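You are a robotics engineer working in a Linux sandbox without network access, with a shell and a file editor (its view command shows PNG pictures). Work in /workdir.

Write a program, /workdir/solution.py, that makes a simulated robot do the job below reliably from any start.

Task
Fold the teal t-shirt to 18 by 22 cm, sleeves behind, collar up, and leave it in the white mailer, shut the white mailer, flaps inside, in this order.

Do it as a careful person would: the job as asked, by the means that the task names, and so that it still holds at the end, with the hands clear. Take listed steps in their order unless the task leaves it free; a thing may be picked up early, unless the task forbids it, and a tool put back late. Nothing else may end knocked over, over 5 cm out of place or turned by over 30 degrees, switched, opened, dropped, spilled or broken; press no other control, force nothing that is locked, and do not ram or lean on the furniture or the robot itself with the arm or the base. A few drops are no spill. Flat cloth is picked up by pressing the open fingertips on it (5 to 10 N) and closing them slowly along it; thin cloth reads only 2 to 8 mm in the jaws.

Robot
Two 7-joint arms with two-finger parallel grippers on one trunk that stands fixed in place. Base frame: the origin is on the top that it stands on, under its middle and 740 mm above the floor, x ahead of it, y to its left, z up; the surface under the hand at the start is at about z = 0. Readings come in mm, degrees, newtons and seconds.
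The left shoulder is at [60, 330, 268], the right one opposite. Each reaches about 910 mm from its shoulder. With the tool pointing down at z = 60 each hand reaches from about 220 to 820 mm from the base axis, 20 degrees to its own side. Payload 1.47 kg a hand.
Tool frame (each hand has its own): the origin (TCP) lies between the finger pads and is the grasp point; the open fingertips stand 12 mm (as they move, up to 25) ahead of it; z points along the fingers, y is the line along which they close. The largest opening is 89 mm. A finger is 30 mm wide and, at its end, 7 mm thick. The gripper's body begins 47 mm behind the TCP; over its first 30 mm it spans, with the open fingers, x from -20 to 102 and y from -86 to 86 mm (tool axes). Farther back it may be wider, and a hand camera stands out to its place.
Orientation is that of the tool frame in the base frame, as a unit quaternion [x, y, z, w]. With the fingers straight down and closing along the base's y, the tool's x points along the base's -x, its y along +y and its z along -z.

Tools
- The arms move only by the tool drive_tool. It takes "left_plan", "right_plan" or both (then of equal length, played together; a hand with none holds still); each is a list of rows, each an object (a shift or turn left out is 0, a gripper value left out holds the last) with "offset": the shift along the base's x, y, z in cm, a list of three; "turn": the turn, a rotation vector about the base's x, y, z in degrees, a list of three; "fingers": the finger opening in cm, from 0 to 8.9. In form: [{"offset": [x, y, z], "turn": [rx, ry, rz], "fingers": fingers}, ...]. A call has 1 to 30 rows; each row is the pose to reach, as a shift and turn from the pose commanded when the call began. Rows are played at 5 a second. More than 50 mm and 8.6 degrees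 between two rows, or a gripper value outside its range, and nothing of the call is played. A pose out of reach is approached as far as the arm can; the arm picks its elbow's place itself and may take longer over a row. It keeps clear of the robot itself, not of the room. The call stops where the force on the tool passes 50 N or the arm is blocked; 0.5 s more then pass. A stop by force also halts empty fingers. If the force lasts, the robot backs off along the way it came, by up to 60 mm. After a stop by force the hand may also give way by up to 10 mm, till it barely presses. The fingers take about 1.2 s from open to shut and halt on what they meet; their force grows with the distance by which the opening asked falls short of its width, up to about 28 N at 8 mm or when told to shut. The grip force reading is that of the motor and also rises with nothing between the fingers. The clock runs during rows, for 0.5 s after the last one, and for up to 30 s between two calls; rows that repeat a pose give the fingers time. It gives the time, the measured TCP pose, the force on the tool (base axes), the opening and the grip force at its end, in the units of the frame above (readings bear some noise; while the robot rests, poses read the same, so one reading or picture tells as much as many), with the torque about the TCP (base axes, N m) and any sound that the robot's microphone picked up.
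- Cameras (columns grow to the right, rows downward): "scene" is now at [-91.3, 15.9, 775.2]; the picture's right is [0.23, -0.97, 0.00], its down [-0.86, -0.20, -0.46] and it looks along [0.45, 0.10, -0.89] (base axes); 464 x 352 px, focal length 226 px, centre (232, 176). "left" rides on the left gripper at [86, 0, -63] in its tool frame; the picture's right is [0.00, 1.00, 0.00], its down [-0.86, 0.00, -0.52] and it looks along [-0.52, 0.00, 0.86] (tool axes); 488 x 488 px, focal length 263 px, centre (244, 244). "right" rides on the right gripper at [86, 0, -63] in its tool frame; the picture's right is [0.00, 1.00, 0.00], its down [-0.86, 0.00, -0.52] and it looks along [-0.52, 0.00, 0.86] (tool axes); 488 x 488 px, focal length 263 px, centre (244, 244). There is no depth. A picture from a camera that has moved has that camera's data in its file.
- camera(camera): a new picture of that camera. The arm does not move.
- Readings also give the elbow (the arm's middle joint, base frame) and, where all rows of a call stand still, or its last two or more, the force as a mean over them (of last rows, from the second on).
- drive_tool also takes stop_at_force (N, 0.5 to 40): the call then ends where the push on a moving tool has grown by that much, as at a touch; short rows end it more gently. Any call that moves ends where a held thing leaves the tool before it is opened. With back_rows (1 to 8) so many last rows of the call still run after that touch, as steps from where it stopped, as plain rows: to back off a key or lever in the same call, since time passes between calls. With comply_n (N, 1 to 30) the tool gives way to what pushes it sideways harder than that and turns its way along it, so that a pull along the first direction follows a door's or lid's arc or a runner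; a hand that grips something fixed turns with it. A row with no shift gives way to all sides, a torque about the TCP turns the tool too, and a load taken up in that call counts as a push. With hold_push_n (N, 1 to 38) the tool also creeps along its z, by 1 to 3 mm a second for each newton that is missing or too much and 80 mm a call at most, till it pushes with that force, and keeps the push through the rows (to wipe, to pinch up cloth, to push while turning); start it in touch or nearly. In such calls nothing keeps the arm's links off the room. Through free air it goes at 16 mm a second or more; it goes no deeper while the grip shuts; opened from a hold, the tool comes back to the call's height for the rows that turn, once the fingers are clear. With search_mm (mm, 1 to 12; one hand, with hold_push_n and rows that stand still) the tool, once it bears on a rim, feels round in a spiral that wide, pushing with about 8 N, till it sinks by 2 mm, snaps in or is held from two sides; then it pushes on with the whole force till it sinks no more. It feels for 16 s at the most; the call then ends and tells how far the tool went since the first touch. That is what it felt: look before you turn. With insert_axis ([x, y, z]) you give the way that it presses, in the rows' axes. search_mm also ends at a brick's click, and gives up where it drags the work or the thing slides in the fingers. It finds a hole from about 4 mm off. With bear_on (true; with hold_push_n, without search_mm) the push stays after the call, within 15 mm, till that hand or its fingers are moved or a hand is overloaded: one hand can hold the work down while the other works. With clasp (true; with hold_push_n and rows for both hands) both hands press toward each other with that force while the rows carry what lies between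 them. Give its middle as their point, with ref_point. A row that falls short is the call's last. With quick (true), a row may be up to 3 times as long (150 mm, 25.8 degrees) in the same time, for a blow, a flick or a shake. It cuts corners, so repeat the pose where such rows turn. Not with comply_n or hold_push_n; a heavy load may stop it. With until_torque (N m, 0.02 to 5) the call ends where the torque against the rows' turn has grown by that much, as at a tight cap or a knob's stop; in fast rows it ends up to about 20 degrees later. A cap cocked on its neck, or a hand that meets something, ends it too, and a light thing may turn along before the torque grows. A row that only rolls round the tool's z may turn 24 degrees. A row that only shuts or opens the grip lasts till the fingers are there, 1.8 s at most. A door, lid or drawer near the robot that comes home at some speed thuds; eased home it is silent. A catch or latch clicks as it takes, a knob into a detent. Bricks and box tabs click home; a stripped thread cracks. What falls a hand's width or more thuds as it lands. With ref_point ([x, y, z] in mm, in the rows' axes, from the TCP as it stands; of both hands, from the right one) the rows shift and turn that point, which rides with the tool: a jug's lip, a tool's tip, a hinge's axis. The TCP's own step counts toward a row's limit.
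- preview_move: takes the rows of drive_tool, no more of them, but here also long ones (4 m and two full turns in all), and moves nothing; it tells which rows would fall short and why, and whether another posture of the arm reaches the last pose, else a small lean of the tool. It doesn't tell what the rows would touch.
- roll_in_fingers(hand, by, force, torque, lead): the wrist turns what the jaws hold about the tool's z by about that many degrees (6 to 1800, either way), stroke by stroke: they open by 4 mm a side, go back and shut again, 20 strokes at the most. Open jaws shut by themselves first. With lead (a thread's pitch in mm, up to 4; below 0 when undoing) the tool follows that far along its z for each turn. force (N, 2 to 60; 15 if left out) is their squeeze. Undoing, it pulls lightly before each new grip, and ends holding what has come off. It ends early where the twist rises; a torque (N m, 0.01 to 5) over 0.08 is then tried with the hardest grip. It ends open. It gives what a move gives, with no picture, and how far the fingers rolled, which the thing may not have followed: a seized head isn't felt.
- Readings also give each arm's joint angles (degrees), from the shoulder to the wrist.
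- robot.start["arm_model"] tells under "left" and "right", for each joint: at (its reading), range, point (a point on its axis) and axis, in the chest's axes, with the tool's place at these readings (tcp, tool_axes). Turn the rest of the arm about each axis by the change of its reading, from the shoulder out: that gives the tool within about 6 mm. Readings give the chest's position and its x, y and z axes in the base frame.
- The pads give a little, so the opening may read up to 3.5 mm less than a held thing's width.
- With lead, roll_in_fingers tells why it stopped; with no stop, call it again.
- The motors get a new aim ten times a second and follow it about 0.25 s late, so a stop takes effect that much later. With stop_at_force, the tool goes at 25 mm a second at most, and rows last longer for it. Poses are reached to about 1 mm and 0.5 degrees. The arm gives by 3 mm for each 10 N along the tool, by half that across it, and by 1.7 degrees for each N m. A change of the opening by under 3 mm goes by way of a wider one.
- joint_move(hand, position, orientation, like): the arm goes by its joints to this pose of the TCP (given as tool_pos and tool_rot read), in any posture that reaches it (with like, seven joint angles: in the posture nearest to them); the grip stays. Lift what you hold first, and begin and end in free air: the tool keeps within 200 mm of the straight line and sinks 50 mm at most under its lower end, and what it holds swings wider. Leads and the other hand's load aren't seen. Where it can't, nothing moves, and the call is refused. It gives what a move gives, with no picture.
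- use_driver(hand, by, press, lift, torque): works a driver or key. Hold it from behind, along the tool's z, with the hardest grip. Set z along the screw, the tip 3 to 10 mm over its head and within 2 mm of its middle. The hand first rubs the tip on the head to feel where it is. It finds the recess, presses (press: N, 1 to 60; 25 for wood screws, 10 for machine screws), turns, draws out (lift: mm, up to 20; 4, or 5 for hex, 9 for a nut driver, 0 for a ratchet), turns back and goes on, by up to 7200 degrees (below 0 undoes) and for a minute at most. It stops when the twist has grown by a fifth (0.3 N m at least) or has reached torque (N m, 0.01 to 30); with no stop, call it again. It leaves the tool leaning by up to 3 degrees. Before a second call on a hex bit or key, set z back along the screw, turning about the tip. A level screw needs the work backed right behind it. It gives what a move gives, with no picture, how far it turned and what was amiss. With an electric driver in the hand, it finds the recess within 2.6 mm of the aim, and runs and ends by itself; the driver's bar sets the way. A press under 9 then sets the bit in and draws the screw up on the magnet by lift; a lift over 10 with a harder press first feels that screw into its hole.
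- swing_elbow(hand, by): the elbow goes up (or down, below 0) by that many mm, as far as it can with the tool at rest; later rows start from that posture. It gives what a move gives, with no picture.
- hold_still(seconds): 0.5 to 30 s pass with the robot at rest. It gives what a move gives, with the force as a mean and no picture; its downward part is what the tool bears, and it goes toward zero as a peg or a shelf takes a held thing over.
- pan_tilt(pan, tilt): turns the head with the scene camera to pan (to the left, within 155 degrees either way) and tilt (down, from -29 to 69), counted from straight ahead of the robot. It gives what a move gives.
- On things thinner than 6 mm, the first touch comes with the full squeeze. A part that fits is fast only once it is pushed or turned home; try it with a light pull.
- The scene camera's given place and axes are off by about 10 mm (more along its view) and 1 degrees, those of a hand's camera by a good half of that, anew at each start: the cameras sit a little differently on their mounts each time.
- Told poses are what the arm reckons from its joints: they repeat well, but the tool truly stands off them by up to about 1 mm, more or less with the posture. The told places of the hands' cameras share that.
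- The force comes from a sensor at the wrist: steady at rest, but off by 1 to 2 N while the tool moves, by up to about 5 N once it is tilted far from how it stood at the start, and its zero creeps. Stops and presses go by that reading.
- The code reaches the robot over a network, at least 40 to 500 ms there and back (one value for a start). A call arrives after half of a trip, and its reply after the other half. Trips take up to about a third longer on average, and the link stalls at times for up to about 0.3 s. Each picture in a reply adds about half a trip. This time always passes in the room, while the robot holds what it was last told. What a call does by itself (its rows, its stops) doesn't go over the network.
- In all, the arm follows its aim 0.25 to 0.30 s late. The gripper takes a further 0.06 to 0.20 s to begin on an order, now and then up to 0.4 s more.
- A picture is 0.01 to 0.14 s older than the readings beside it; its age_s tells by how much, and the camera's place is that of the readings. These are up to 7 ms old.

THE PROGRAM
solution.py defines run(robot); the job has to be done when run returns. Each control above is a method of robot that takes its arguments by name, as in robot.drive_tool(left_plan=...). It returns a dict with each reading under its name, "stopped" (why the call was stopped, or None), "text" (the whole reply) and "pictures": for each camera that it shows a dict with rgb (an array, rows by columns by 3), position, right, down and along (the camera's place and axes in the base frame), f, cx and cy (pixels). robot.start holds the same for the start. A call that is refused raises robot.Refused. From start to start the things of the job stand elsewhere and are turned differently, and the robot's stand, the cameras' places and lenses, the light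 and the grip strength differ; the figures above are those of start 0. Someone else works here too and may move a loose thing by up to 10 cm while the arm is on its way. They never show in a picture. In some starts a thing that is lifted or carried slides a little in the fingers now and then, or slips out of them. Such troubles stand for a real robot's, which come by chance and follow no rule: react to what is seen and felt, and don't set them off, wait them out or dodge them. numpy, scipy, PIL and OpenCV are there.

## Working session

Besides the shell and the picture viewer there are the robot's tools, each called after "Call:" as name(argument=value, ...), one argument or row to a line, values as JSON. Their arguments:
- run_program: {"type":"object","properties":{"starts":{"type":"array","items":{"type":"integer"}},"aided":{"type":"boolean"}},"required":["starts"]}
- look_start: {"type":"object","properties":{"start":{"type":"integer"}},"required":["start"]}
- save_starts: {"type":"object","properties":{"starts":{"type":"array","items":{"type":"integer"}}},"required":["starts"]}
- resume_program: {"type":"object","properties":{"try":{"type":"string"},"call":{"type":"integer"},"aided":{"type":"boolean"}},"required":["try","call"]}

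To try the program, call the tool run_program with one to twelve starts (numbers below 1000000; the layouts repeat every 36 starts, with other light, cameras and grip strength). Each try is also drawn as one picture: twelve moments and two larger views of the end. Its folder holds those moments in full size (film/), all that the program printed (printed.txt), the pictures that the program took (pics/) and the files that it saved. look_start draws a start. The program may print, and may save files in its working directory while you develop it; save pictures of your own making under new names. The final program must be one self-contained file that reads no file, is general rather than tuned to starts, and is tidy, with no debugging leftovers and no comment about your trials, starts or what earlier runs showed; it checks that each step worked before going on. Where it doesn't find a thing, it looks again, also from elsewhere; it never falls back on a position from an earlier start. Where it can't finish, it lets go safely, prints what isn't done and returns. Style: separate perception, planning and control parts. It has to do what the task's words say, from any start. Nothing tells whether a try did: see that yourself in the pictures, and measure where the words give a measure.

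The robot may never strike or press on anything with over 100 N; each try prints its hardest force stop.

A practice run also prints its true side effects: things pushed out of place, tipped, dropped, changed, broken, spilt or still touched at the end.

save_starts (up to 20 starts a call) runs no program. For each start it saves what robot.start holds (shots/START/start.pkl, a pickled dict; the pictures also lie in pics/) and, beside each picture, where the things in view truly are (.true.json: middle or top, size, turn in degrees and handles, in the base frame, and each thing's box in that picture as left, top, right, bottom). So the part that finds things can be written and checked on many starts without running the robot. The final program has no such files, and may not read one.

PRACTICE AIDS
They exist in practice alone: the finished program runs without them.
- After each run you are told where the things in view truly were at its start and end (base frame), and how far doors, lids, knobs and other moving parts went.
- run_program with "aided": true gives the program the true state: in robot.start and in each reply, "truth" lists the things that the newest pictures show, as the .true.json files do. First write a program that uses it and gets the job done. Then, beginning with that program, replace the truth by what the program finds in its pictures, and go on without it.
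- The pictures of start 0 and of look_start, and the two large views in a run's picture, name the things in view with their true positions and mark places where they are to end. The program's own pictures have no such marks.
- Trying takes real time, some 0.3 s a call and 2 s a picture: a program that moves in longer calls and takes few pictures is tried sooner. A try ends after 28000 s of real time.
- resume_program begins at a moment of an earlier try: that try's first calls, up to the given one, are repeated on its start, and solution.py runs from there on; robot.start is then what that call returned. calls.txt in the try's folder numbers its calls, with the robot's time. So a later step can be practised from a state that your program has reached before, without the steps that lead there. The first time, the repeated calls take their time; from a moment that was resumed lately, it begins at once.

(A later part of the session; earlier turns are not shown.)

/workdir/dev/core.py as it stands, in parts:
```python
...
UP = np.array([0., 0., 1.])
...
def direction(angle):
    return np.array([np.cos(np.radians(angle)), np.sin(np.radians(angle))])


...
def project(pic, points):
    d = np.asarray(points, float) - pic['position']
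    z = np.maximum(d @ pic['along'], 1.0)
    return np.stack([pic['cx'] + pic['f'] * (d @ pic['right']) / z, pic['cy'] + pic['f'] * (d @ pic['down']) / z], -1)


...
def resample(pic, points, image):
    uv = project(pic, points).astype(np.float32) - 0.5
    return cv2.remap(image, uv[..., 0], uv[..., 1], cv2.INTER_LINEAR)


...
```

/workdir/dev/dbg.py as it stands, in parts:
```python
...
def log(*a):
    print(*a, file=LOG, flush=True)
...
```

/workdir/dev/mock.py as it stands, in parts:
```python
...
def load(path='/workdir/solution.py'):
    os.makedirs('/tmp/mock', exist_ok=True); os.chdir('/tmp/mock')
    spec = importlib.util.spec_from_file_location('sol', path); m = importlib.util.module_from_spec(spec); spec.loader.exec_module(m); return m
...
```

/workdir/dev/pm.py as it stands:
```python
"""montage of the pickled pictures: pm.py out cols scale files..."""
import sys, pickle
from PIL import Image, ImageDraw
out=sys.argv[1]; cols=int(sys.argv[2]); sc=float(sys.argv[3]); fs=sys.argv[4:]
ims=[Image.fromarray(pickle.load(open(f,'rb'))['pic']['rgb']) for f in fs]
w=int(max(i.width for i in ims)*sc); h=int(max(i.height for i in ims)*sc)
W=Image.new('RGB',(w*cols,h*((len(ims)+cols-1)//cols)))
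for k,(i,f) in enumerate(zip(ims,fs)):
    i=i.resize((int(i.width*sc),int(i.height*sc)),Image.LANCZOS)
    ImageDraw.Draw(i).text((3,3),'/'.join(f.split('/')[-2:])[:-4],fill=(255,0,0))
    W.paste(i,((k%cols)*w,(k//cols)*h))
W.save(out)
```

Call:
run_program(
  starts=[0,1,2,3,4,7,13,20],
  aided=true,
)

```text
start 0: the program ran to its end; ended at 16 s after 8 calls; force stops 0; side effects: none; picture: runs/020_start0/film.png
truly, at the start (base frame, mm): white mailer inside top [284.0, 312.0, 3.0], turned 81.0 degrees; teal t-shirt middle [178.0, -54.0, 26.0], its own corners (two of the hem, then the upper outer ends) [[160.0, -46.0, 1.0], [194.0, -105.0, 1.0], [216.0, -141.0, 5.0], [112.0, 19.0, 1.0]], the middle of its top edge [178.0, -169.0, 1.0], 24% lying open; white mailer middle [288.0, 311.0, 2.0], turned 81.0 degrees; white mailer right lid wing middle [201.0, 482.0, 180.0], turned to -0.0 degrees (shut 90.0, open 0.0); white mailer tuck flap middle [176.0, 330.0, 310.0], turned to 0.0 degrees (shut 90.0, open 0.0); white mailer left lid wing middle [150.0, 178.0, 180.0], turned to -0.0 degrees (shut 90.0, open 0.0); white mailer left wall top middle [265.0, 173.0, 60.0], turned to 89.6 degrees (shut 90.0, open 0.0); white mailer right wall top middle [311.0, 449.0, 60.0], turned to 89.6 degrees (shut 90.0, open 0.0); white mailer left outer wall middle [265.0, 169.0, 31.0], turned to 89.5 degrees (shut 90.0, open 0.0); white mailer right outer wall middle [311.0, 453.0, 31.0], turned to 89.5 degrees (shut 90.0, open 0.0); white mailer right inner wall middle [310.0, 446.0, 31.0], turned to 89.7 degrees (shut 90.0, open 0.0); white mailer lid middle [176.0, 330.0, 172.0], turned to -0.0 degrees (shut 90.0, open 0.0); white mailer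 front wall middle [400.0, 292.0, 30.0], turned to 90.0 degrees (shut 90.0, open 0.0); pencil tin middle [345.0, 710.0, 8.0], turned 86.0 degrees; cable box middle [265.0, 710.0, 9.0], turned 90.0 degrees; card pack middle [180.0, 710.0, 9.0], turned 93.0 degrees
truly, at the end (base frame, mm): white mailer inside top [284.0, 312.0, 3.0], turned 81.0 degrees; teal t-shirt middle [178.0, -54.0, 26.0], its own corners (two of the hem, then the upper outer ends) [[160.0, -46.0, 1.0], [194.0, -105.0, 1.0], [216.0, -141.0, 5.0], [112.0, 19.0, 1.0]], the middle of its top edge [178.0, -169.0, 1.0], 24% lying open; white mailer middle [288.0, 311.0, 2.0], turned 81.0 degrees; white mailer tuck flap middle [176.0, 330.0, 310.0], turned to 0.0 degrees (shut 90.0, open 0.0); white mailer lid middle [176.0, 330.0, 172.0], turned to -0.0 degrees (shut 90.0, open 0.0); white mailer left lid wing middle [150.0, 178.0, 180.0], turned to -0.0 degrees (shut 90.0, open 0.0); white mailer right lid wing middle [201.0, 482.0, 180.0], turned to -0.0 degrees (shut 90.0, open 0.0); white mailer left wall top middle [265.0, 173.0, 60.0], turned to 89.6 degrees (shut 90.0, open 0.0); white mailer front wall middle [400.0, 292.0, 30.0], turned to 90.0 degrees (shut 90.0, open 0.0); white mailer left inner wall middle [266.0, 176.0, 31.0], turned to 89.7 degrees (shut 90.0, open 0.0); white mailer left outer wall middle [265.0, 169.0, 31.0], turned to 89.5 degrees (shut 90.0, open 0.0); white mailer right wall top middle [311.0, 449.0, 60.0], turned to 89.6 degrees (shut 90.0, open 0.0); white mailer right inner wall middle [310.0, 446.0, 31.0], turned to 89.7 degrees (shut 90.0, open 0.0); white mailer back wall middle [176.0, 330.0, 31.0], turned to 90.0 degrees (shut 90.0, open 0.0)
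truly, parts that move: white mailer right lid wing turns from 90 (shut) to 0 (open) degrees: -0 at the start, -0 to -0 on the way, -0 at the end; white mailer tuck flap turns from 90 (shut) to 0 (open) degrees: 0 at the start, 0 to 0 on the way, 0 at the end; white mailer left lid wing turns from 90 (shut) to 0 (open) degrees: -0 at the start, -0 to -0 on the way, -0 at the end; white mailer left wall top turns from 90 (shut) to 0 (open) degrees: 89.6 at the start, 89.6 to 89.6 on the way, 89.6 at the end; white mailer right wall top turns from 90 (shut) to 0 (open) degrees: 89.6 at the start, 89.6 to 89.6 on the way, 89.6 at the end; white mailer left outer wall turns from 90 (shut) to 0 (open) degrees: 89.5 at the start, 89.5 to 89.5 on the way, 89.5 at the end; white mailer right outer wall turns from 90 (shut) to 0 (open) degrees: 89.5 at the start, 89.5 to 89.5 on the way, 89.5 at the end; white mailer right inner wall turns from 90 (shut) to 0 (open) degrees: 89.7 at the start, 89.7 to 89.7 on the way, 89.7 at the end

start 1: the program ran to its end; ended at 17 s after 8 calls; force stops 0; side effects: none; picture: runs/020_start1/film.png
truly, at the start (base frame, mm): white mailer inside top [305.0, 398.0, 3.0], turned 86.0 degrees; teal t-shirt middle [178.0, -54.0, 26.0], its own corners (two of the hem, then the upper outer ends) [[160.0, -46.0, 1.0], [194.0, -105.0, 1.0], [216.0, -141.0, 5.0], [112.0, 19.0, 1.0]], the middle of its top edge [178.0, -169.0, 1.0], 24% lying open; white mailer middle [309.0, 398.0, 2.0], turned 86.0 degrees; white mailer tuck flap middle [195.0, 406.0, 310.0], turned to 0.0 degrees (shut 90.0, open 0.0); white mailer lid middle [195.0, 406.0, 172.0], turned to -0.0 degrees (shut 90.0, open 0.0); white mailer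 right wall top middle [318.0, 538.0, 60.0], turned to 89.6 degrees (shut 90.0, open 0.0); white mailer right inner wall middle [318.0, 534.0, 31.0], turned to 89.7 degrees (shut 90.0, open 0.0); white mailer right outer wall middle [319.0, 541.0, 31.0], turned to 89.5 degrees (shut 90.0, open 0.0); white mailer front wall middle [423.0, 390.0, 30.0], turned to 90.0 degrees (shut 90.0, open 0.0); white mailer left lid wing middle [185.0, 252.0, 180.0], turned to -0.0 degrees (shut 90.0, open 0.0); white mailer left wall top middle [300.0, 258.0, 60.0], turned to 89.6 degrees (shut 90.0, open 0.0); white mailer back wall middle [195.0, 406.0, 31.0], turned to 90.0 degrees (shut 90.0, open 0.0); white mailer left outer wall middle [300.0, 255.0, 31.0], turned to 89.5 degrees (shut 90.0, open 0.0); white mailer left inner wall middle [300.0, 262.0, 31.0], turned to 89.7 degrees (shut 90.0, open 0.0); pencil tin middle [345.0, 710.0, 8.0], turned 86.0 degrees; cable box middle [265.0, 710.0, 9.0], turned 90.0 degrees
truly, at the end (base frame, mm): white mailer inside top [305.0, 398.0, 3.0], turned 86.0 degrees; teal t-shirt middle [178.0, -54.0, 26.0], its own corners (two of the hem, then the upper outer ends) [[160.0, -46.0, 1.0], [194.0, -105.0, 1.0], [216.0, -141.0, 5.0], [112.0, 19.0, 1.0]], the middle of its top edge [178.0, -169.0, 1.0], 24% lying open; white mailer middle [309.0, 398.0, 2.0], turned 86.0 degrees; white mailer tuck flap middle [195.0, 406.0, 310.0], turned to 0.0 degrees (shut 90.0, open 0.0); white mailer lid middle [195.0, 406.0, 172.0], turned to -0.0 degrees (shut 90.0, open 0.0); white mailer left lid wing middle [185.0, 252.0, 180.0], turned to -0.0 degrees (shut 90.0, open 0.0); white mailer right lid wing middle [206.0, 559.0, 180.0], turned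 to -0.0 degrees (shut 90.0, open 0.0); white mailer left wall top middle [300.0, 258.0, 60.0], turned to 89.6 degrees (shut 90.0, open 0.0); white mailer front wall middle [423.0, 390.0, 30.0], turned to 90.0 degrees (shut 90.0, open 0.0); white mailer left inner wall middle [300.0, 262.0, 31.0], turned to 89.7 degrees (shut 90.0, open 0.0); white mailer left outer wall middle [300.0, 255.0, 31.0], turned to 89.5 degrees (shut 90.0, open 0.0); white mailer right wall top middle [318.0, 538.0, 60.0], turned to 89.6 degrees (shut 90.0, open 0.0); white mailer back wall middle [195.0, 406.0, 31.0], turned to 90.0 degrees (shut 90.0, open 0.0); white mailer right inner wall middle [318.0, 534.0, 31.0], turned to 89.7 degrees (shut 90.0, open 0.0)
truly, parts that move: white mailer tuck flap turns from 90 (shut) to 0 (open) degrees: 0 at the start, 0 to 0 on the way, 0 at the end; white mailer lid turns from 90 (shut) to 0 (open) degrees: -0 at the start, -0 to -0 on the way, -0 at the end; white mailer right wall top turns from 90 (shut) to 0 (open) degrees: 89.6 at the start, 89.6 to 89.6 on the way, 89.6 at the end; white mailer right inner wall turns from 90 (shut) to 0 (open) degrees: 89.7 at the start, 89.7 to 89.7 on the way, 89.7 at the end; white mailer right outer wall turns from 90 (shut) to 0 (open) degrees: 89.5 at the start, 89.5 to 89.5 on the way, 89.5 at the end; white mailer front wall turns from 90 (shut) to 0 (open) degrees: 90 at the start, 90 to 90 on the way, 90 at the end; white mailer left lid wing turns from 90 (shut) to 0 (open) degrees: -0 at the start, -0 to -0 on the way, -0 at the end; white mailer left wall top turns from 90 (shut) to 0 (open) degrees: 89.6 at the start, 89.6 to 89.6 on the way, 89.6 at the end

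start 2: the program ran to its end; ended at 16 s after 8 calls; force stops 0; side effects: none; picture: runs/020_start2/film.png
truly, at the start (base frame, mm): white mailer inside top [352.0, 318.0, 3.0], turned 85.0 degrees; teal t-shirt middle [178.0, -54.0, 26.0], its own corners (two of the hem, then the upper outer ends) [[160.0, -46.0, 1.0], [194.0, -105.0, 1.0], [216.0, -141.0, 5.0], [112.0, 19.0, 1.0]], the middle of its top edge [178.0, -169.0, 1.0], 24% lying open; white mailer middle [356.0, 318.0, 2.0], turned 85.0 degrees; white mailer right lid wing middle [257.0, 482.0, 180.0], turned to -0.0 degrees (shut 90.0, open 0.0); white mailer tuck flap middle [242.0, 329.0, 310.0], turned to 0.0 degrees (shut 90.0, open 0.0); white mailer lid middle [242.0, 329.0, 172.0], turned to -0.0 degrees (shut 90.0, open 0.0); white mailer right wall top middle [369.0, 458.0, 60.0], turned to 89.6 degrees (shut 90.0, open 0.0); white mailer right outer wall middle [369.0, 461.0, 31.0], turned to 89.5 degrees (shut 90.0, open 0.0); pencil tin middle [345.0, 710.0, 8.0], turned 86.0 degrees; white mailer back wall middle [242.0, 329.0, 31.0], turned to 90.0 degrees (shut 90.0, open 0.0); cable box middle [265.0, 710.0, 9.0], turned 90.0 degrees; white mailer front wall middle [470.0, 307.0, 30.0], turned to 90.0 degrees (shut 90.0, open 0.0); white mailer left lid wing middle [228.0, 175.0, 180.0], turned to -0.0 degrees (shut 90.0, open 0.0); card pack middle [180.0, 710.0, 9.0], turned 93.0 degrees
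truly, at the end (base frame, mm): white mailer inside top [352.0, 318.0, 3.0], turned 85.0 degrees; teal t-shirt middle [178.0, -54.0, 26.0], its own corners (two of the hem, then the upper outer ends) [[160.0, -46.0, 1.0], [194.0, -105.0, 1.0], [216.0, -141.0, 5.0], [112.0, 19.0, 1.0]], the middle of its top edge [178.0, -169.0, 1.0], 24% lying open; white mailer middle [356.0, 318.0, 2.0], turned 85.0 degrees; white mailer tuck flap middle [242.0, 329.0, 310.0], turned to 0.0 degrees (shut 90.0, open 0.0); white mailer lid middle [242.0, 329.0, 172.0], turned to -0.0 degrees (shut 90.0, open 0.0); white mailer left lid wing middle [228.0, 175.0, 180.0], turned to -0.0 degrees (shut 90.0, open 0.0); white mailer right lid wing middle [257.0, 482.0, 180.0], turned to -0.0 degrees (shut 90.0, open 0.0); white mailer left wall top middle [343.0, 178.0, 60.0], turned to 89.6 degrees (shut 90.0, open 0.0); white mailer front wall middle [470.0, 307.0, 30.0], turned to 90.0 degrees (shut 90.0, open 0.0); white mailer left inner wall middle [343.0, 182.0, 31.0], turned to 89.7 degrees (shut 90.0, open 0.0); white mailer left outer wall middle [343.0, 175.0, 31.0], turned to 89.5 degrees (shut 90.0, open 0.0); white mailer right wall top middle [369.0, 458.0, 60.0], turned to 89.6 degrees (shut 90.0, open 0.0); white mailer right inner wall middle [369.0, 454.0, 31.0], turned to 89.7 degrees (shut 90.0, open 0.0); white mailer back wall middle [242.0, 329.0, 31.0], turned to 90.0 degrees (shut 90.0, open 0.0)
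truly, parts that move: white mailer right lid wing turns from 90 (shut) to 0 (open) degrees: -0 at the start, -0 to -0 on the way, -0 at the end; white mailer tuck flap turns from 90 (shut) to 0 (open) degrees: 0 at the start, 0 to 0 on the way, 0 at the end; white mailer lid turns from 90 (shut) to 0 (open) degrees: -0 at the start, -0 to -0 on the way, -0 at the end; white mailer right wall top turns from 90 (shut) to 0 (open) degrees: 89.6 at the start, 89.6 to 89.6 on the way, 89.6 at the end; white mailer right outer wall turns from 90 (shut) to 0 (open) degrees: 89.5 at the start, 89.5 to 89.5 on the way, 89.5 at the end; white mailer back wall turns from 90 (shut) to 0 (open) degrees: 90 at the start, 90 to 90 on the way, 90 at the end; white mailer front wall turns from 90 (shut) to 0 (open) degrees: 90 at the start, 90 to 90 on the way, 90 at the end; white mailer left lid wing turns from 90 (shut) to 0 (open) degrees: -0 at the start, -0 to -0 on the way, -0 at the end

start 3: the program ran to its end; ended at 15 s after 8 calls; force stops 0; side effects: none; picture: runs/020_start3/film.png
truly, at the start (base frame, mm): white mailer inside top [361.0, 335.0, 3.0], turned 91.0 degrees; teal t-shirt middle [178.0, -54.0, 26.0], its own corners (two of the hem, then the upper outer ends) [[160.0, -46.0, 1.0], [194.0, -105.0, 1.0], [216.0, -141.0, 5.0], [112.0, 19.0, 1.0]], the middle of its top edge [178.0, -169.0, 1.0], 24% lying open; white mailer middle [365.0, 335.0, 2.0], turned 91.0 degrees; white mailer right lid wing middle [249.0, 488.0, 180.0], turned to -0.0 degrees (shut 90.0, open 0.0); white mailer tuck flap middle [249.0, 334.0, 310.0], turned to -0.0 degrees (shut 90.0, open 0.0); white mailer right wall top middle [364.0, 475.0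, 60.0], turned to 89.6 degrees (shut 90.0, open 0.0); white mailer lid middle [250.0, 334.0, 172.0], turned to -0.4 degrees (shut 90.0, open 0.0); white mailer right outer wall middle [364.0, 478.0, 31.0], turned to 89.5 degrees (shut 90.0, open 0.0); white mailer front wall middle [479.0, 336.0, 30.0], turned to 90.0 degrees (shut 90.0, open 0.0); white mailer back wall middle [251.0, 334.0, 31.0], turned to 90.0 degrees (shut 90.0, open 0.0); pencil tin middle [345.0, 710.0, 8.0], turned 86.0 degrees; white mailer left lid wing middle [252.0, 180.0, 180.0], turned to -0.0 degrees (shut 90.0, open 0.0); cable box middle [265.0, 710.0, 9.0], turned 90.0 degrees; white mailer left wall top middle [366.0, 195.0, 60.0], turned to 89.6 degrees (shut 90.0, open 0.0); white mailer left inner wall middle [366.0, 199.0, 31.0], turned to 89.7 degrees (shut 90.0, open 0.0); white mailer left outer wall middle [366.0, 191.0, 31.0], turned to 89.5 degrees (shut 90.0, open 0.0)
truly, at the end (base frame, mm): white mailer inside top [361.0, 335.0, 3.0], turned 91.0 degrees; teal t-shirt middle [178.0, -54.0, 26.0], its own corners (two of the hem, then the upper outer ends) [[160.0, -46.0, 1.0], [194.0, -105.0, 1.0], [216.0, -141.0, 5.0], [112.0, 19.0, 1.0]], the middle of its top edge [178.0, -169.0, 1.0], 24% lying open; white mailer middle [365.0, 335.0, 2.0], turned 91.0 degrees; white mailer tuck flap middle [249.0, 334.0, 310.0], turned to -0.0 degrees (shut 90.0, open 0.0); white mailer lid middle [250.0, 334.0, 172.0], turned to -0.4 degrees (shut 90.0, open 0.0); white mailer left lid wing middle [252.0, 180.0, 180.0], turned to -0.0 degrees (shut 90.0, open 0.0); white mailer right lid wing middle [249.0, 488.0, 180.0], turned to -0.0 degrees (shut 90.0, open 0.0); white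 mailer left wall top middle [366.0, 195.0, 60.0], turned to 89.6 degrees (shut 90.0, open 0.0); white mailer front wall middle [479.0, 336.0, 30.0], turned to 90.0 degrees (shut 90.0, open 0.0); white mailer left inner wall middle [366.0, 199.0, 31.0], turned to 89.7 degrees (shut 90.0, open 0.0); white mailer left outer wall middle [366.0, 191.0, 31.0], turned to 89.5 degrees (shut 90.0, open 0.0); white mailer right wall top middle [364.0, 475.0, 60.0], turned to 89.6 degrees (shut 90.0, open 0.0); white mailer right inner wall middle [364.0, 471.0, 31.0], turned to 89.7 degrees (shut 90.0, open 0.0); white mailer back wall middle [251.0, 334.0, 31.0], turned to 90.0 degrees (shut 90.0, open 0.0)
truly, parts that move: white mailer right lid wing turns from 90 (shut) to 0 (open) degrees: -0 at the start, -0 to -0 on the way, -0 at the end; white mailer tuck flap turns from 90 (shut) to 0 (open) degrees: -0 at the start, -0 to -0 on the way, -0 at the end; white mailer right wall top turns from 90 (shut) to 0 (open) degrees: 89.6 at the start, 89.6 to 89.6 on the way, 89.6 at the end; white mailer lid turns from 90 (shut) to 0 (open) degrees: -0.4 at the start, -0.4 to -0.4 on the way, -0.4 at the end; white mailer right outer wall turns from 90 (shut) to 0 (open) degrees: 89.5 at the start, 89.5 to 89.5 on the way, 89.5 at the end; white mailer front wall turns from 90 (shut) to 0 (open) degrees: 90 at the start, 90 to 90 on the way, 90 at the end; white mailer back wall turns from 90 (shut) to 0 (open) degrees: 90 at the start, 90 to 90 on the way, 90 at the end; white mailer left lid wing turns from 90 (shut) to 0 (open) degrees: -0 at the start, -0 to -0 on the way, -0 at the end

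start 4: the program ran to its end; ended at 16 s after 8 calls; force stops 0; side effects: none; picture: runs/020_start4/film.png
truly, at the start (base frame, mm): white mailer inside top [341.0, 452.0, 3.0], turned 82.0 degrees; teal t-shirt middle [178.0, -54.0, 26.0], its own corners (two of the hem, then the upper outer ends) [[160.0, -46.0, 1.0], [194.0, -105.0, 1.0], [216.0, -141.0, 5.0], [112.0, 19.0, 1.0]], the middle of its top edge [178.0, -169.0, 1.0], 24% lying open; white mailer middle [345.0, 451.0, 2.0], turned 82.0 degrees; white mailer tuck flap middle [232.0, 467.0, 310.0], turned to 0.0 degrees (shut 90.0, open 0.0); white mailer lid middle [232.0, 467.0, 172.0], turned to -0.0 degrees (shut 90.0, open 0.0); white mailer right lid wing middle [254.0, 619.0, 180.0], turned to -0.0 degrees (shut 90.0, open 0.0); white mailer left lid wing middle [211.0, 314.0, 180.0], turned to -0.0 degrees (shut 90.0, open 0.0); white mailer right wall top middle [365.0, 590.0, 60.0], turned to 89.6 degrees (shut 90.0, open 0.0); white mailer front wall middle [458.0, 435.0, 30.0], turned to 90.0 degrees (shut 90.0, open 0.0); white mailer left wall top middle [325.0, 312.0, 60.0], turned to 89.6 degrees (shut 90.0, open 0.0); white mailer right inner wall middle [364.0, 586.0, 31.0], turned to 89.7 degrees (shut 90.0, open 0.0); white mailer right outer wall middle [365.0, 593.0, 31.0], turned to 89.5 degrees (shut 90.0, open 0.0); white mailer back wall middle [232.0, 467.0, 31.0], turned to 90.0 degrees (shut 90.0, open 0.0); white mailer left inner wall middle [326.0, 316.0, 31.0], turned to 89.7 degrees (shut 90.0, open 0.0); white mailer left outer wall middle [325.0, 309.0, 31.0], turned to 89.5 degrees (shut 90.0, open 0.0); pencil tin middle [345.0, 710.0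, 8.0], turned 86.0 degrees
truly, at the end (base frame, mm): white mailer inside top [341.0, 452.0, 3.0], turned 82.0 degrees; teal t-shirt middle [178.0, -54.0, 26.0], its own corners (two of the hem, then the upper outer ends) [[160.0, -46.0, 1.0], [194.0, -105.0, 1.0], [216.0, -141.0, 5.0], [112.0, 19.0, 1.0]], the middle of its top edge [178.0, -169.0, 1.0], 24% lying open; white mailer middle [345.0, 451.0, 2.0], turned 82.0 degrees; white mailer tuck flap middle [232.0, 467.0, 310.0], turned to 0.0 degrees (shut 90.0, open 0.0); white mailer lid middle [232.0, 467.0, 172.0], turned to -0.0 degrees (shut 90.0, open 0.0); white mailer left lid wing middle [211.0, 314.0, 180.0], turned to -0.0 degrees (shut 90.0, open 0.0); white mailer right lid wing middle [254.0, 619.0, 180.0], turned to -0.0 degrees (shut 90.0, open 0.0); white mailer left wall top middle [325.0, 312.0, 60.0], turned to 89.6 degrees (shut 90.0, open 0.0); white mailer front wall middle [458.0, 435.0, 30.0], turned to 90.0 degrees (shut 90.0, open 0.0); white mailer left inner wall middle [326.0, 316.0, 31.0], turned to 89.7 degrees (shut 90.0, open 0.0); white mailer left outer wall middle [325.0, 309.0, 31.0], turned to 89.5 degrees (shut 90.0, open 0.0); white mailer right wall top middle [365.0, 590.0, 60.0], turned to 89.6 degrees (shut 90.0, open 0.0); white mailer back wall middle [232.0, 467.0, 31.0], turned to 90.0 degrees (shut 90.0, open 0.0); white mailer right inner wall middle [364.0, 586.0, 31.0], turned to 89.7 degrees (shut 90.0, open 0.0)
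truly, parts that move: white mailer tuck flap turns from 90 (shut) to 0 (open) degrees: 0 at the start, 0 to 0 on the way, 0 at the end; white mailer lid turns from 90 (shut) to 0 (open) degrees: -0 at the start, -0 to -0 on the way, -0 at the end; white mailer right lid wing turns from 90 (shut) to 0 (open) degrees: -0 at the start, -0 to -0 on the way, -0 at the end; white mailer left lid wing turns from 90 (shut) to 0 (open) degrees: -0 at the start, -0 to -0 on the way, -0 at the end; white mailer right wall top turns from 90 (shut) to 0 (open) degrees: 89.6 at the start, 89.6 to 89.6 on the way, 89.6 at the end; white mailer front wall turns from 90 (shut) to 0 (open) degrees: 90 at the start, 90 to 90 on the way, 90 at the end; white mailer left wall top turns from 90 (shut) to 0 (open) degrees: 89.6 at the start, 89.6 to 89.6 on the way, 89.6 at the end; white mailer right inner wall turns from 90 (shut) to 0 (open) degrees: 89.7 at the start, 89.7 to 89.7 on the way, 89.7 at the end

start 7: the program ran to its end; ended at 20 s after 8 calls; force stops 0; side effects: none; picture: runs/020_start7/film.png
truly, at the start (base frame, mm): white mailer inside top [316.0, 330.0, 3.0], turned 90.0 degrees; teal t-shirt middle [178.0, -104.0, 26.0], its own corners (two of the hem, then the upper outer ends) [[160.0, -96.0, 1.0], [194.0, -155.0, 1.0], [216.0, -191.0, 5.0], [112.0, -31.0, 1.0]], the middle of its top edge [178.0, -219.0, 1.0], 24% lying open; white mailer middle [320.0, 330.0, 2.0], turned 90.0 degrees; white mailer tuck flap middle [206.0, 330.0, 310.0], turned to 0.0 degrees (shut 90.0, open 0.0); white mailer lid middle [206.0, 330.0, 172.0], turned to -0.0 degrees (shut 90.0, open 0.0); white mailer right lid wing middle [206.0, 484.0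, 180.0], turned to -0.0 degrees (shut 90.0, open 0.0); white mailer right wall top middle [320.0, 470.0, 60.0], turned to 89.6 degrees (shut 90.0, open 0.0); white mailer left wall top middle [320.0, 190.0, 60.0], turned to 89.6 degrees (shut 90.0, open 0.0); white mailer right inner wall middle [320.0, 466.0, 31.0], turned to 89.7 degrees (shut 90.0, open 0.0); white mailer front wall middle [434.0, 330.0, 30.0], turned to 90.0 degrees (shut 90.0, open 0.0); white mailer right outer wall middle [320.0, 473.0, 31.0], turned to 89.5 degrees (shut 90.0, open 0.0); white mailer left outer wall middle [320.0, 186.0, 31.0], turned to 89.5 degrees (shut 90.0, open 0.0); white mailer left lid wing middle [206.0, 176.0, 180.0], turned to -0.0 degrees (shut 90.0, open 0.0); white mailer left inner wall middle [320.0, 194.0, 31.0], turned to 89.7 degrees (shut 90.0, open 0.0); white mailer back wall middle [206.0, 330.0, 31.0], turned to 90.0 degrees (shut 90.0, open 0.0); pencil tin middle [345.0, 660.0, 8.0], turned 86.0 degrees
truly, at the end (base frame, mm): white mailer inside top [316.0, 330.0, 3.0], turned 90.0 degrees; teal t-shirt middle [178.0, -104.0, 26.0], its own corners (two of the hem, then the upper outer ends) [[160.0, -96.0, 1.0], [194.0, -155.0, 1.0], [216.0, -191.0, 5.0], [112.0, -31.0, 1.0]], the middle of its top edge [178.0, -219.0, 1.0], 24% lying open; white mailer middle [320.0, 330.0, 2.0], turned 90.0 degrees; white mailer tuck flap middle [206.0, 330.0, 310.0], turned to 0.0 degrees (shut 90.0, open 0.0); white mailer lid middle [206.0, 330.0, 172.0], turned to -0.0 degrees (shut 90.0, open 0.0); white mailer left lid wing middle [206.0, 176.0, 180.0], turned to -0.0 degrees (shut 90.0, open 0.0); white mailer right lid wing middle [206.0, 484.0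, 180.0], turned to -0.0 degrees (shut 90.0, open 0.0); white mailer left wall top middle [320.0, 190.0, 60.0], turned to 89.6 degrees (shut 90.0, open 0.0); white mailer front wall middle [434.0, 330.0, 30.0], turned to 90.0 degrees (shut 90.0, open 0.0); white mailer left inner wall middle [320.0, 194.0, 31.0], turned to 89.7 degrees (shut 90.0, open 0.0); white mailer left outer wall middle [320.0, 186.0, 31.0], turned to 89.5 degrees (shut 90.0, open 0.0); white mailer right wall top middle [320.0, 470.0, 60.0], turned to 89.6 degrees (shut 90.0, open 0.0); white mailer back wall middle [206.0, 330.0, 31.0], turned to 90.0 degrees (shut 90.0, open 0.0); white mailer right inner wall middle [320.0, 466.0, 31.0], turned to 89.7 degrees (shut 90.0, open 0.0); white mailer right outer wall middle [320.0, 473.0, 31.0], turned to 89.5 degrees (shut 90.0, open 0.0)
truly, parts that move: white mailer tuck flap turns from 90 (shut) to 0 (open) degrees: 0 at the start, 0 to 0 on the way, 0 at the end; white mailer lid turns from 90 (shut) to 0 (open) degrees: -0 at the start, -0 to -0 on the way, -0 at the end; white mailer right lid wing turns from 90 (shut) to 0 (open) degrees: -0 at the start, -0 to -0 on the way, -0 at the end; white mailer right wall top turns from 90 (shut) to 0 (open) degrees: 89.6 at the start, 89.6 to 89.6 on the way, 89.6 at the end; white mailer left wall top turns from 90 (shut) to 0 (open) degrees: 89.6 at the start, 89.6 to 89.6 on the way, 89.6 at the end; white mailer right inner wall turns from 90 (shut) to 0 (open) degrees: 89.7 at the start, 89.7 to 89.7 on the way, 89.7 at the end; white mailer front wall turns from 90 (shut) to 0 (open) degrees: 90 at the start, 90 to 90 on the way, 90 at the end; white mailer right outer wall turns from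 90 (shut) to 0 (open) degrees: 89.5 at the start, 89.5 to 89.5 on the way, 89.5 at the end

start 13: the program ran to its end; ended at 15 s after 8 calls; force stops 0; side effects: none; picture: runs/020_start13/film.png
truly, at the start (base frame, mm): white mailer inside top [316.0, 380.0, 3.0], turned 90.0 degrees; teal t-shirt middle [178.0, -54.0, 26.0], its own corners (two of the hem, then the upper outer ends) [[160.0, -46.0, 1.0], [194.0, -105.0, 1.0], [216.0, -141.0, 5.0], [112.0, 19.0, 1.0]], the middle of its top edge [178.0, -169.0, 1.0], 24% lying open; white mailer middle [320.0, 380.0, 2.0], turned 90.0 degrees; white mailer tuck flap middle [206.0, 380.0, 310.0], turned to 0.0 degrees (shut 90.0, open 0.0); white mailer right wall top middle [320.0, 520.0, 60.0], turned to 89.6 degrees (shut 90.0, open 0.0); white mailer lid middle [206.0, 380.0, 172.0], turned to -0.0 degrees (shut 90.0, open 0.0); white mailer right inner wall middle [320.0, 516.0, 31.0], turned to 89.7 degrees (shut 90.0, open 0.0); white mailer right outer wall middle [320.0, 524.0, 31.0], turned to 89.5 degrees (shut 90.0, open 0.0); white mailer left wall top middle [320.0, 240.0, 60.0], turned to 89.6 degrees (shut 90.0, open 0.0); white mailer front wall middle [434.0, 380.0, 30.0], turned to 90.0 degrees (shut 90.0, open 0.0); white mailer left outer wall middle [320.0, 236.0, 31.0], turned to 89.5 degrees (shut 90.0, open 0.0); white mailer left lid wing middle [206.0, 226.0, 180.0], turned to -0.0 degrees (shut 90.0, open 0.0); white mailer left inner wall middle [320.0, 244.0, 31.0], turned to 89.7 degrees (shut 90.0, open 0.0); white mailer back wall middle [206.0, 380.0, 31.0], turned to 90.0 degrees (shut 90.0, open 0.0); pencil tin middle [345.0, 710.0, 8.0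], turned 86.0 degrees; cable box middle [265.0, 710.0, 9.0], turned 90.0 degrees
truly, at the end (base frame, mm): white mailer inside top [316.0, 380.0, 3.0], turned 90.0 degrees; teal t-shirt middle [178.0, -54.0, 26.0], its own corners (two of the hem, then the upper outer ends) [[160.0, -46.0, 1.0], [194.0, -105.0, 1.0], [216.0, -141.0, 5.0], [112.0, 19.0, 1.0]], the middle of its top edge [178.0, -169.0, 1.0], 24% lying open; white mailer middle [320.0, 380.0, 2.0], turned 90.0 degrees; white mailer tuck flap middle [206.0, 380.0, 310.0], turned to 0.0 degrees (shut 90.0, open 0.0); white mailer lid middle [206.0, 380.0, 172.0], turned to -0.0 degrees (shut 90.0, open 0.0); white mailer left lid wing middle [206.0, 226.0, 180.0], turned to -0.0 degrees (shut 90.0, open 0.0); white mailer right lid wing middle [206.0, 534.0, 180.0], turned to -0.0 degrees (shut 90.0, open 0.0); white mailer left wall top middle [320.0, 240.0, 60.0], turned to 89.6 degrees (shut 90.0, open 0.0); white mailer front wall middle [434.0, 380.0, 30.0], turned to 90.0 degrees (shut 90.0, open 0.0); white mailer left inner wall middle [320.0, 244.0, 31.0], turned to 89.7 degrees (shut 90.0, open 0.0); white mailer left outer wall middle [320.0, 236.0, 31.0], turned to 89.5 degrees (shut 90.0, open 0.0); white mailer right wall top middle [320.0, 520.0, 60.0], turned to 89.6 degrees (shut 90.0, open 0.0); white mailer back wall middle [206.0, 380.0, 31.0], turned to 90.0 degrees (shut 90.0, open 0.0); white mailer right inner wall middle [320.0, 516.0, 31.0], turned to 89.7 degrees (shut 90.0, open 0.0)
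truly, parts that move: white mailer tuck flap turns from 90 (shut) to 0 (open) degrees: 0 at the start, 0 to 0 on the way, 0 at the end; white mailer right wall top turns from 90 (shut) to 0 (open) degrees: 89.6 at the start, 89.6 to 89.6 on the way, 89.6 at the end; white mailer lid turns from 90 (shut) to 0 (open) degrees: -0 at the start, -0 to -0 on the way, -0 at the end; white mailer right inner wall turns from 90 (shut) to 0 (open) degrees: 89.7 at the start, 89.7 to 89.7 on the way, 89.7 at the end; white mailer right outer wall turns from 90 (shut) to 0 (open) degrees: 89.5 at the start, 89.5 to 89.5 on the way, 89.5 at the end; white mailer left wall top turns from 90 (shut) to 0 (open) degrees: 89.6 at the start, 89.6 to 89.6 on the way, 89.6 at the end; white mailer front wall turns from 90 (shut) to 0 (open) degrees: 90 at the start, 90 to 90 on the way, 90 at the end; white mailer left outer wall turns from 90 (shut) to 0 (open) degrees: 89.5 at the start, 89.5 to 89.5 on the way, 89.5 at the end

start 20: the program ran to its end; ended at 16 s after 8 calls; force stops 0; side effects: none; picture: runs/020_start20/film.png
truly, at the start (base frame, mm): white mailer inside top [316.0, 380.0, 3.0], turned 90.0 degrees; teal t-shirt middle [178.0, -54.0, 26.0], its own corners (two of the hem, then the upper outer ends) [[160.0, -46.0, 1.0], [194.0, -105.0, 1.0], [216.0, -141.0, 5.0], [112.0, 19.0, 1.0]], the middle of its top edge [178.0, -169.0, 1.0], 24% lying open; white mailer middle [320.0, 380.0, 2.0], turned 90.0 degrees; white mailer right lid wing middle [206.0, 534.0, 180.0], turned to -0.0 degrees (shut 90.0, open 0.0); white mailer tuck flap middle [206.0, 380.0, 310.0], turned to 0.0 degrees (shut 90.0, open 0.0); white mailer right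 wall top middle [320.0, 520.0, 60.0], turned to 89.6 degrees (shut 90.0, open 0.0); white mailer lid middle [206.0, 380.0, 172.0], turned to -0.0 degrees (shut 90.0, open 0.0); white mailer right inner wall middle [320.0, 516.0, 31.0], turned to 89.7 degrees (shut 90.0, open 0.0); white mailer right outer wall middle [320.0, 523.0, 31.0], turned to 89.5 degrees (shut 90.0, open 0.0); white mailer left wall top middle [320.0, 240.0, 60.0], turned to 89.6 degrees (shut 90.0, open 0.0); white mailer left lid wing middle [206.0, 226.0, 180.0], turned to -0.0 degrees (shut 90.0, open 0.0); white mailer left outer wall middle [320.0, 236.0, 31.0], turned to 89.5 degrees (shut 90.0, open 0.0); white mailer left inner wall middle [320.0, 244.0, 31.0], turned to 89.7 degrees (shut 90.0, open 0.0); white mailer front wall middle [434.0, 380.0, 30.0], turned to 90.0 degrees (shut 90.0, open 0.0); white mailer back wall middle [206.0, 380.0, 31.0], turned to 90.0 degrees (shut 90.0, open 0.0); pencil tin middle [345.0, 710.0, 8.0], turned 86.0 degrees
truly, at the end (base frame, mm): white mailer inside top [316.0, 380.0, 3.0], turned 90.0 degrees; teal t-shirt middle [178.0, -54.0, 26.0], its own corners (two of the hem, then the upper outer ends) [[160.0, -46.0, 1.0], [194.0, -105.0, 1.0], [216.0, -141.0, 5.0], [112.0, 19.0, 1.0]], the middle of its top edge [178.0, -169.0, 1.0], 24% lying open; white mailer middle [320.0, 380.0, 2.0], turned 90.0 degrees; white mailer tuck flap middle [206.0, 380.0, 310.0], turned to 0.0 degrees (shut 90.0, open 0.0); white mailer lid middle [206.0, 380.0, 172.0], turned to -0.0 degrees (shut 90.0, open 0.0); white mailer left lid wing middle [206.0, 226.0, 180.0], turned to -0.0 degrees (shut 90.0, open 0.0); white mailer right lid wing middle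 [206.0, 534.0, 180.0], turned to -0.0 degrees (shut 90.0, open 0.0); white mailer left wall top middle [320.0, 240.0, 60.0], turned to 89.6 degrees (shut 90.0, open 0.0); white mailer front wall middle [434.0, 380.0, 30.0], turned to 90.0 degrees (shut 90.0, open 0.0); white mailer left inner wall middle [320.0, 244.0, 31.0], turned to 89.7 degrees (shut 90.0, open 0.0); white mailer left outer wall middle [320.0, 236.0, 31.0], turned to 89.5 degrees (shut 90.0, open 0.0); white mailer right wall top middle [320.0, 520.0, 60.0], turned to 89.6 degrees (shut 90.0, open 0.0); white mailer back wall middle [206.0, 380.0, 31.0], turned to 90.0 degrees (shut 90.0, open 0.0); white mailer right inner wall middle [320.0, 516.0, 31.0], turned to 89.7 degrees (shut 90.0, open 0.0)
truly, parts that move: white mailer right lid wing turns from 90 (shut) to 0 (open) degrees: -0 at the start, -0 to -0 on the way, -0 at the end; white mailer tuck flap turns from 90 (shut) to 0 (open) degrees: 0 at the start, 0 to 0 on the way, 0 at the end; white mailer right wall top turns from 90 (shut) to 0 (open) degrees: 89.6 at the start, 89.6 to 89.6 on the way, 89.6 at the end; white mailer lid turns from 90 (shut) to 0 (open) degrees: -0 at the start, -0 to -0 on the way, -0 at the end; white mailer right inner wall turns from 90 (shut) to 0 (open) degrees: 89.7 at the start, 89.7 to 89.7 on the way, 89.7 at the end; white mailer right outer wall turns from 90 (shut) to 0 (open) degrees: 89.5 at the start, 89.5 to 89.5 on the way, 89.5 at the end; white mailer left wall top turns from 90 (shut) to 0 (open) degrees: 89.6 at the start, 89.6 to 89.6 on the way, 89.6 at the end; white mailer left lid wing turns from 90 (shut) to 0 (open) degrees: -0 at the start, -0 to -0 on the way, -0 at the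 end
```

```bash
cd /workdir && python3 dev/pm.py pics/m.png 6 0.62 $(for k in 0 1 2 3 4 7 13 20; do ls runs/020_start$k/p0*.pkl; done)
```

```text
(no output)
```

View /workdir/pics/m.png

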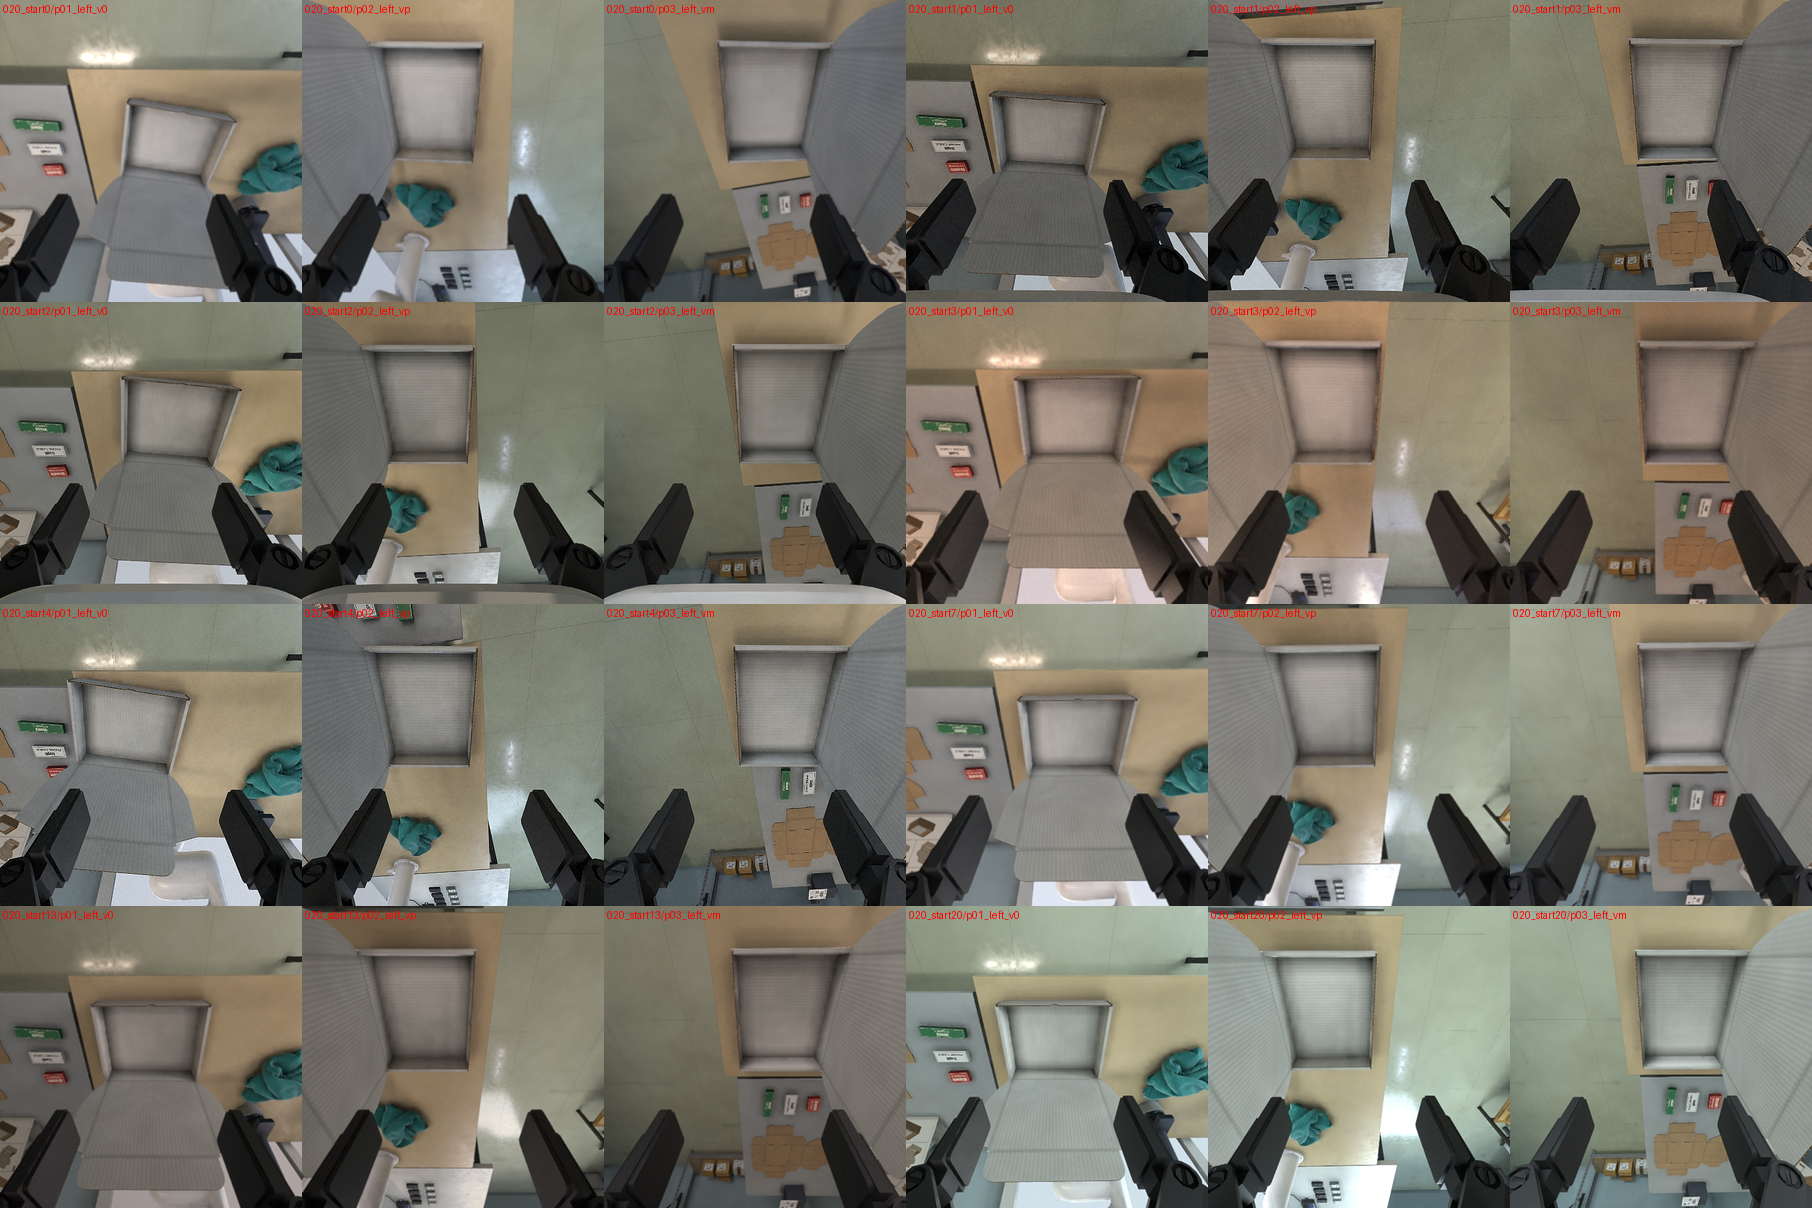

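```bash
cd /workdir && cat > dev/boxfit.py <<'F'


class Mailer:
    """The mailer's place: X runs from the hinge to the front wall, Y along the hinge."""
    DEPTH, WIDTH, HEIGHT, LID, WING = 115., 144.5, 60., 224., 132.

    def __init__(self, x, y, turn):
        self.centre, self.turn = np.array([x, y], float), turn
        self.X, self.Y = np.r_[direction(turn), 0], np.r_[direction(turn + 90), 0]

    def point(self, X, Y, Z):
        X, Y, Z = (np.asarray(v, float)[..., None] for v in (X, Y, Z))
        return np.r_[self.centre, 0] + X * self.X + Y * self.Y + Z * UP


def edge_strength(image, axis, cell):
    slope = np.linalg.norm(np.gradient(image, axis=axis), axis=-1) / cell
    return slope / (slope + 0.02)


def rim_score(pic, image, guess, reach, cell, height=Mailer.HEIGHT):
    """The best shift of the guess, within reach, that puts the rim on edges of the picture: (score, mailer)."""
    X = np.arange(-reach - 130., reach + 131, cell)
    Y = np.arange(-reach - 160., reach + 161, cell)
    flat = resample(pic, guess.point(X[:, None], Y, height), image)
    flat = cv2.GaussianBlur(flat, (0, 0), 0.7)
    front = ndi.uniform_filter1d(edge_strength(flat, 0, cell), int(270 / cell) | 1, axis=1)
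    sides = ndi.uniform_filter1d(edge_strength(flat, 1, cell), int(210 / cell) | 1, axis=0)
    shifts = np.arange(-reach, reach + 0.1, cell / 2)
    dX, dY = np.meshgrid(shifts, shifts, indexing='ij')

    def line(strength, X0, Y0):
        return ndi.map_coordinates(strength, [(dX + X0 - X[0]) / cell, (dY + Y0 - Y[0]) / cell], order=1)
    score = line(front, Mailer.DEPTH, 0)
    for s in (1, -1):
        score += line(sides, 5, s * Mailer.WIDTH) + 0.5 * line(sides, 5, s * (Mailer.WIDTH - 10))
    i = np.unravel_index(np.argmax(score), score.shape)
    return score[i] / 4, Mailer(*guess.point(dX[i], dY[i], 0)[:2], guess.turn)


def fit_mailer(pic, guess, reach=150, swing=24):
    light = np.log(cv2.GaussianBlur(pic['rgb'].astype(np.float32), (0, 0), 0.6) + 8)
    image = np.dstack([light.mean(-1), 2 * (light[..., 0] - light[..., 2])])
    best = max((rim_score(pic, image, Mailer(*guess.centre, guess.turn + t), reach, 3) for t in np.arange(-swing, swing + 1, 1.5)), key=lambda f: f[0])[1]
    fits = [(*rim_score(pic, image, Mailer(*best.centre, best.turn + t), 9, 1.5, z), z) for t in np.arange(-1.5, 1.6, 0.5) for z in np.arange(48, 73, 3)]
    return max(fits, key=lambda f: f[0])
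F
cat > dev/tbox.py <<'F'
import sys, pickle, glob, time
exec(open('/workdir/dev/core.py').read()); exec(open('/workdir/dev/boxfit.py').read())
ims = []
for k in (0,1,2,3,4,7,13,20):
    out = []; E = []
    for f in sorted(glob.glob('/workdir/runs/020_start%d/p0*.pkl' % k)):
        d = pickle.load(open(f, 'rb')); t = [t for t in d['truth'] if t['name'] == 'white mailer'][0]
        t0 = time.time(); s, m, z = fit_mailer(d['pic'], Mailer(330, 380, 0))
        T = Mailer(*t['centre'][:2], t['yaw'] - 90)
        e = np.r_[(np.r_[m.centre - T.centre, 0] @ T.X), (np.r_[m.centre - T.centre, 0] @ T.Y), m.turn - T.turn]; E.append(e)
        out.append('%.2f z%d (%5.1f %5.1f %4.1f)' % (s, z, *e))
        im = cv2.resize(d['pic']['rgb'], None, fx=2, fy=2, interpolation=cv2.INTER_CUBIC)
        P = project(d['pic'], m.point([-115, 115, 115, -115], [144.5, 144.5, -144.5, -144.5], z)) * 2 - .5
        for p in P: cv2.circle(im, tuple(np.round(p).astype(int)), 2, (255, 0, 0), -1)
        ims.append(im[60:660, 150:850])
    print(k, *out, 'mean', np.mean(E[1:], 0).round(1), '%.1fs' % (time.time() - t0))
cv2.imwrite('/workdir/pics/m.png', np.vstack([np.hstack(ims[i:i + 3]) for i in (0, 6)])[..., ::-1])
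F
python3 dev/tbox.py
```

```text
0 0.78 z63 ( 10.2   7.7 -1.0) 0.80 z63 ( -7.5  -3.3 -0.5) 0.80 z66 (  5.6   3.3 -1.0) mean [-1.   0.  -0.8] 0.5s
1 0.81 z60 ( 16.5  12.8 -0.5) 0.83 z60 (-14.4   4.8 -0.5) 0.86 z72 (  7.3  -4.4  0.0) mean [-3.5  0.2 -0.2] 0.5s
2 0.81 z60 (  5.2  -0.2  0.0) 0.84 z57 ( -2.3  -3.3  0.0) 0.80 z60 ( -3.0   0.5  0.0) mean [-2.7 -1.4  0. ] 0.5s
3 0.80 z69 (  8.2  -0.5  0.0) 0.81 z69 ( -2.8   2.3 -0.5) 0.81 z69 ( -3.5  -3.0 -0.5) mean [-3.2 -0.3 -0.5] 0.5s
4 0.79 z63 (  2.2  -5.8 -0.5) 0.84 z63 (  1.2  -0.3  0.0) 0.79 z63 ( -7.5  -1.8 -0.5) mean [-3.2 -1.1 -0.2] 0.5s
7 0.77 z66 ( 15.2  -1.0  0.5) 0.81 z66 ( -2.8   0.5  0.5) 0.79 z69 ( -2.7  -5.5  0.5) mean [-2.8 -2.5  0.5] 0.5s
13 0.77 z72 (  8.5   0.0  0.0) 0.82 z72 ( -3.5  -4.5  0.0) 0.77 z72 ( -2.8   3.0  0.0) mean [-3.1 -0.8  0. ] 0.6s
20 0.77 z63 ( -3.5  10.5  0.0) 0.82 z60 (-10.2  -3.8  0.0) 0.80 z63 (  4.8   6.8  0.0) mean [-2.8  1.5  0. ] 0.5s
```

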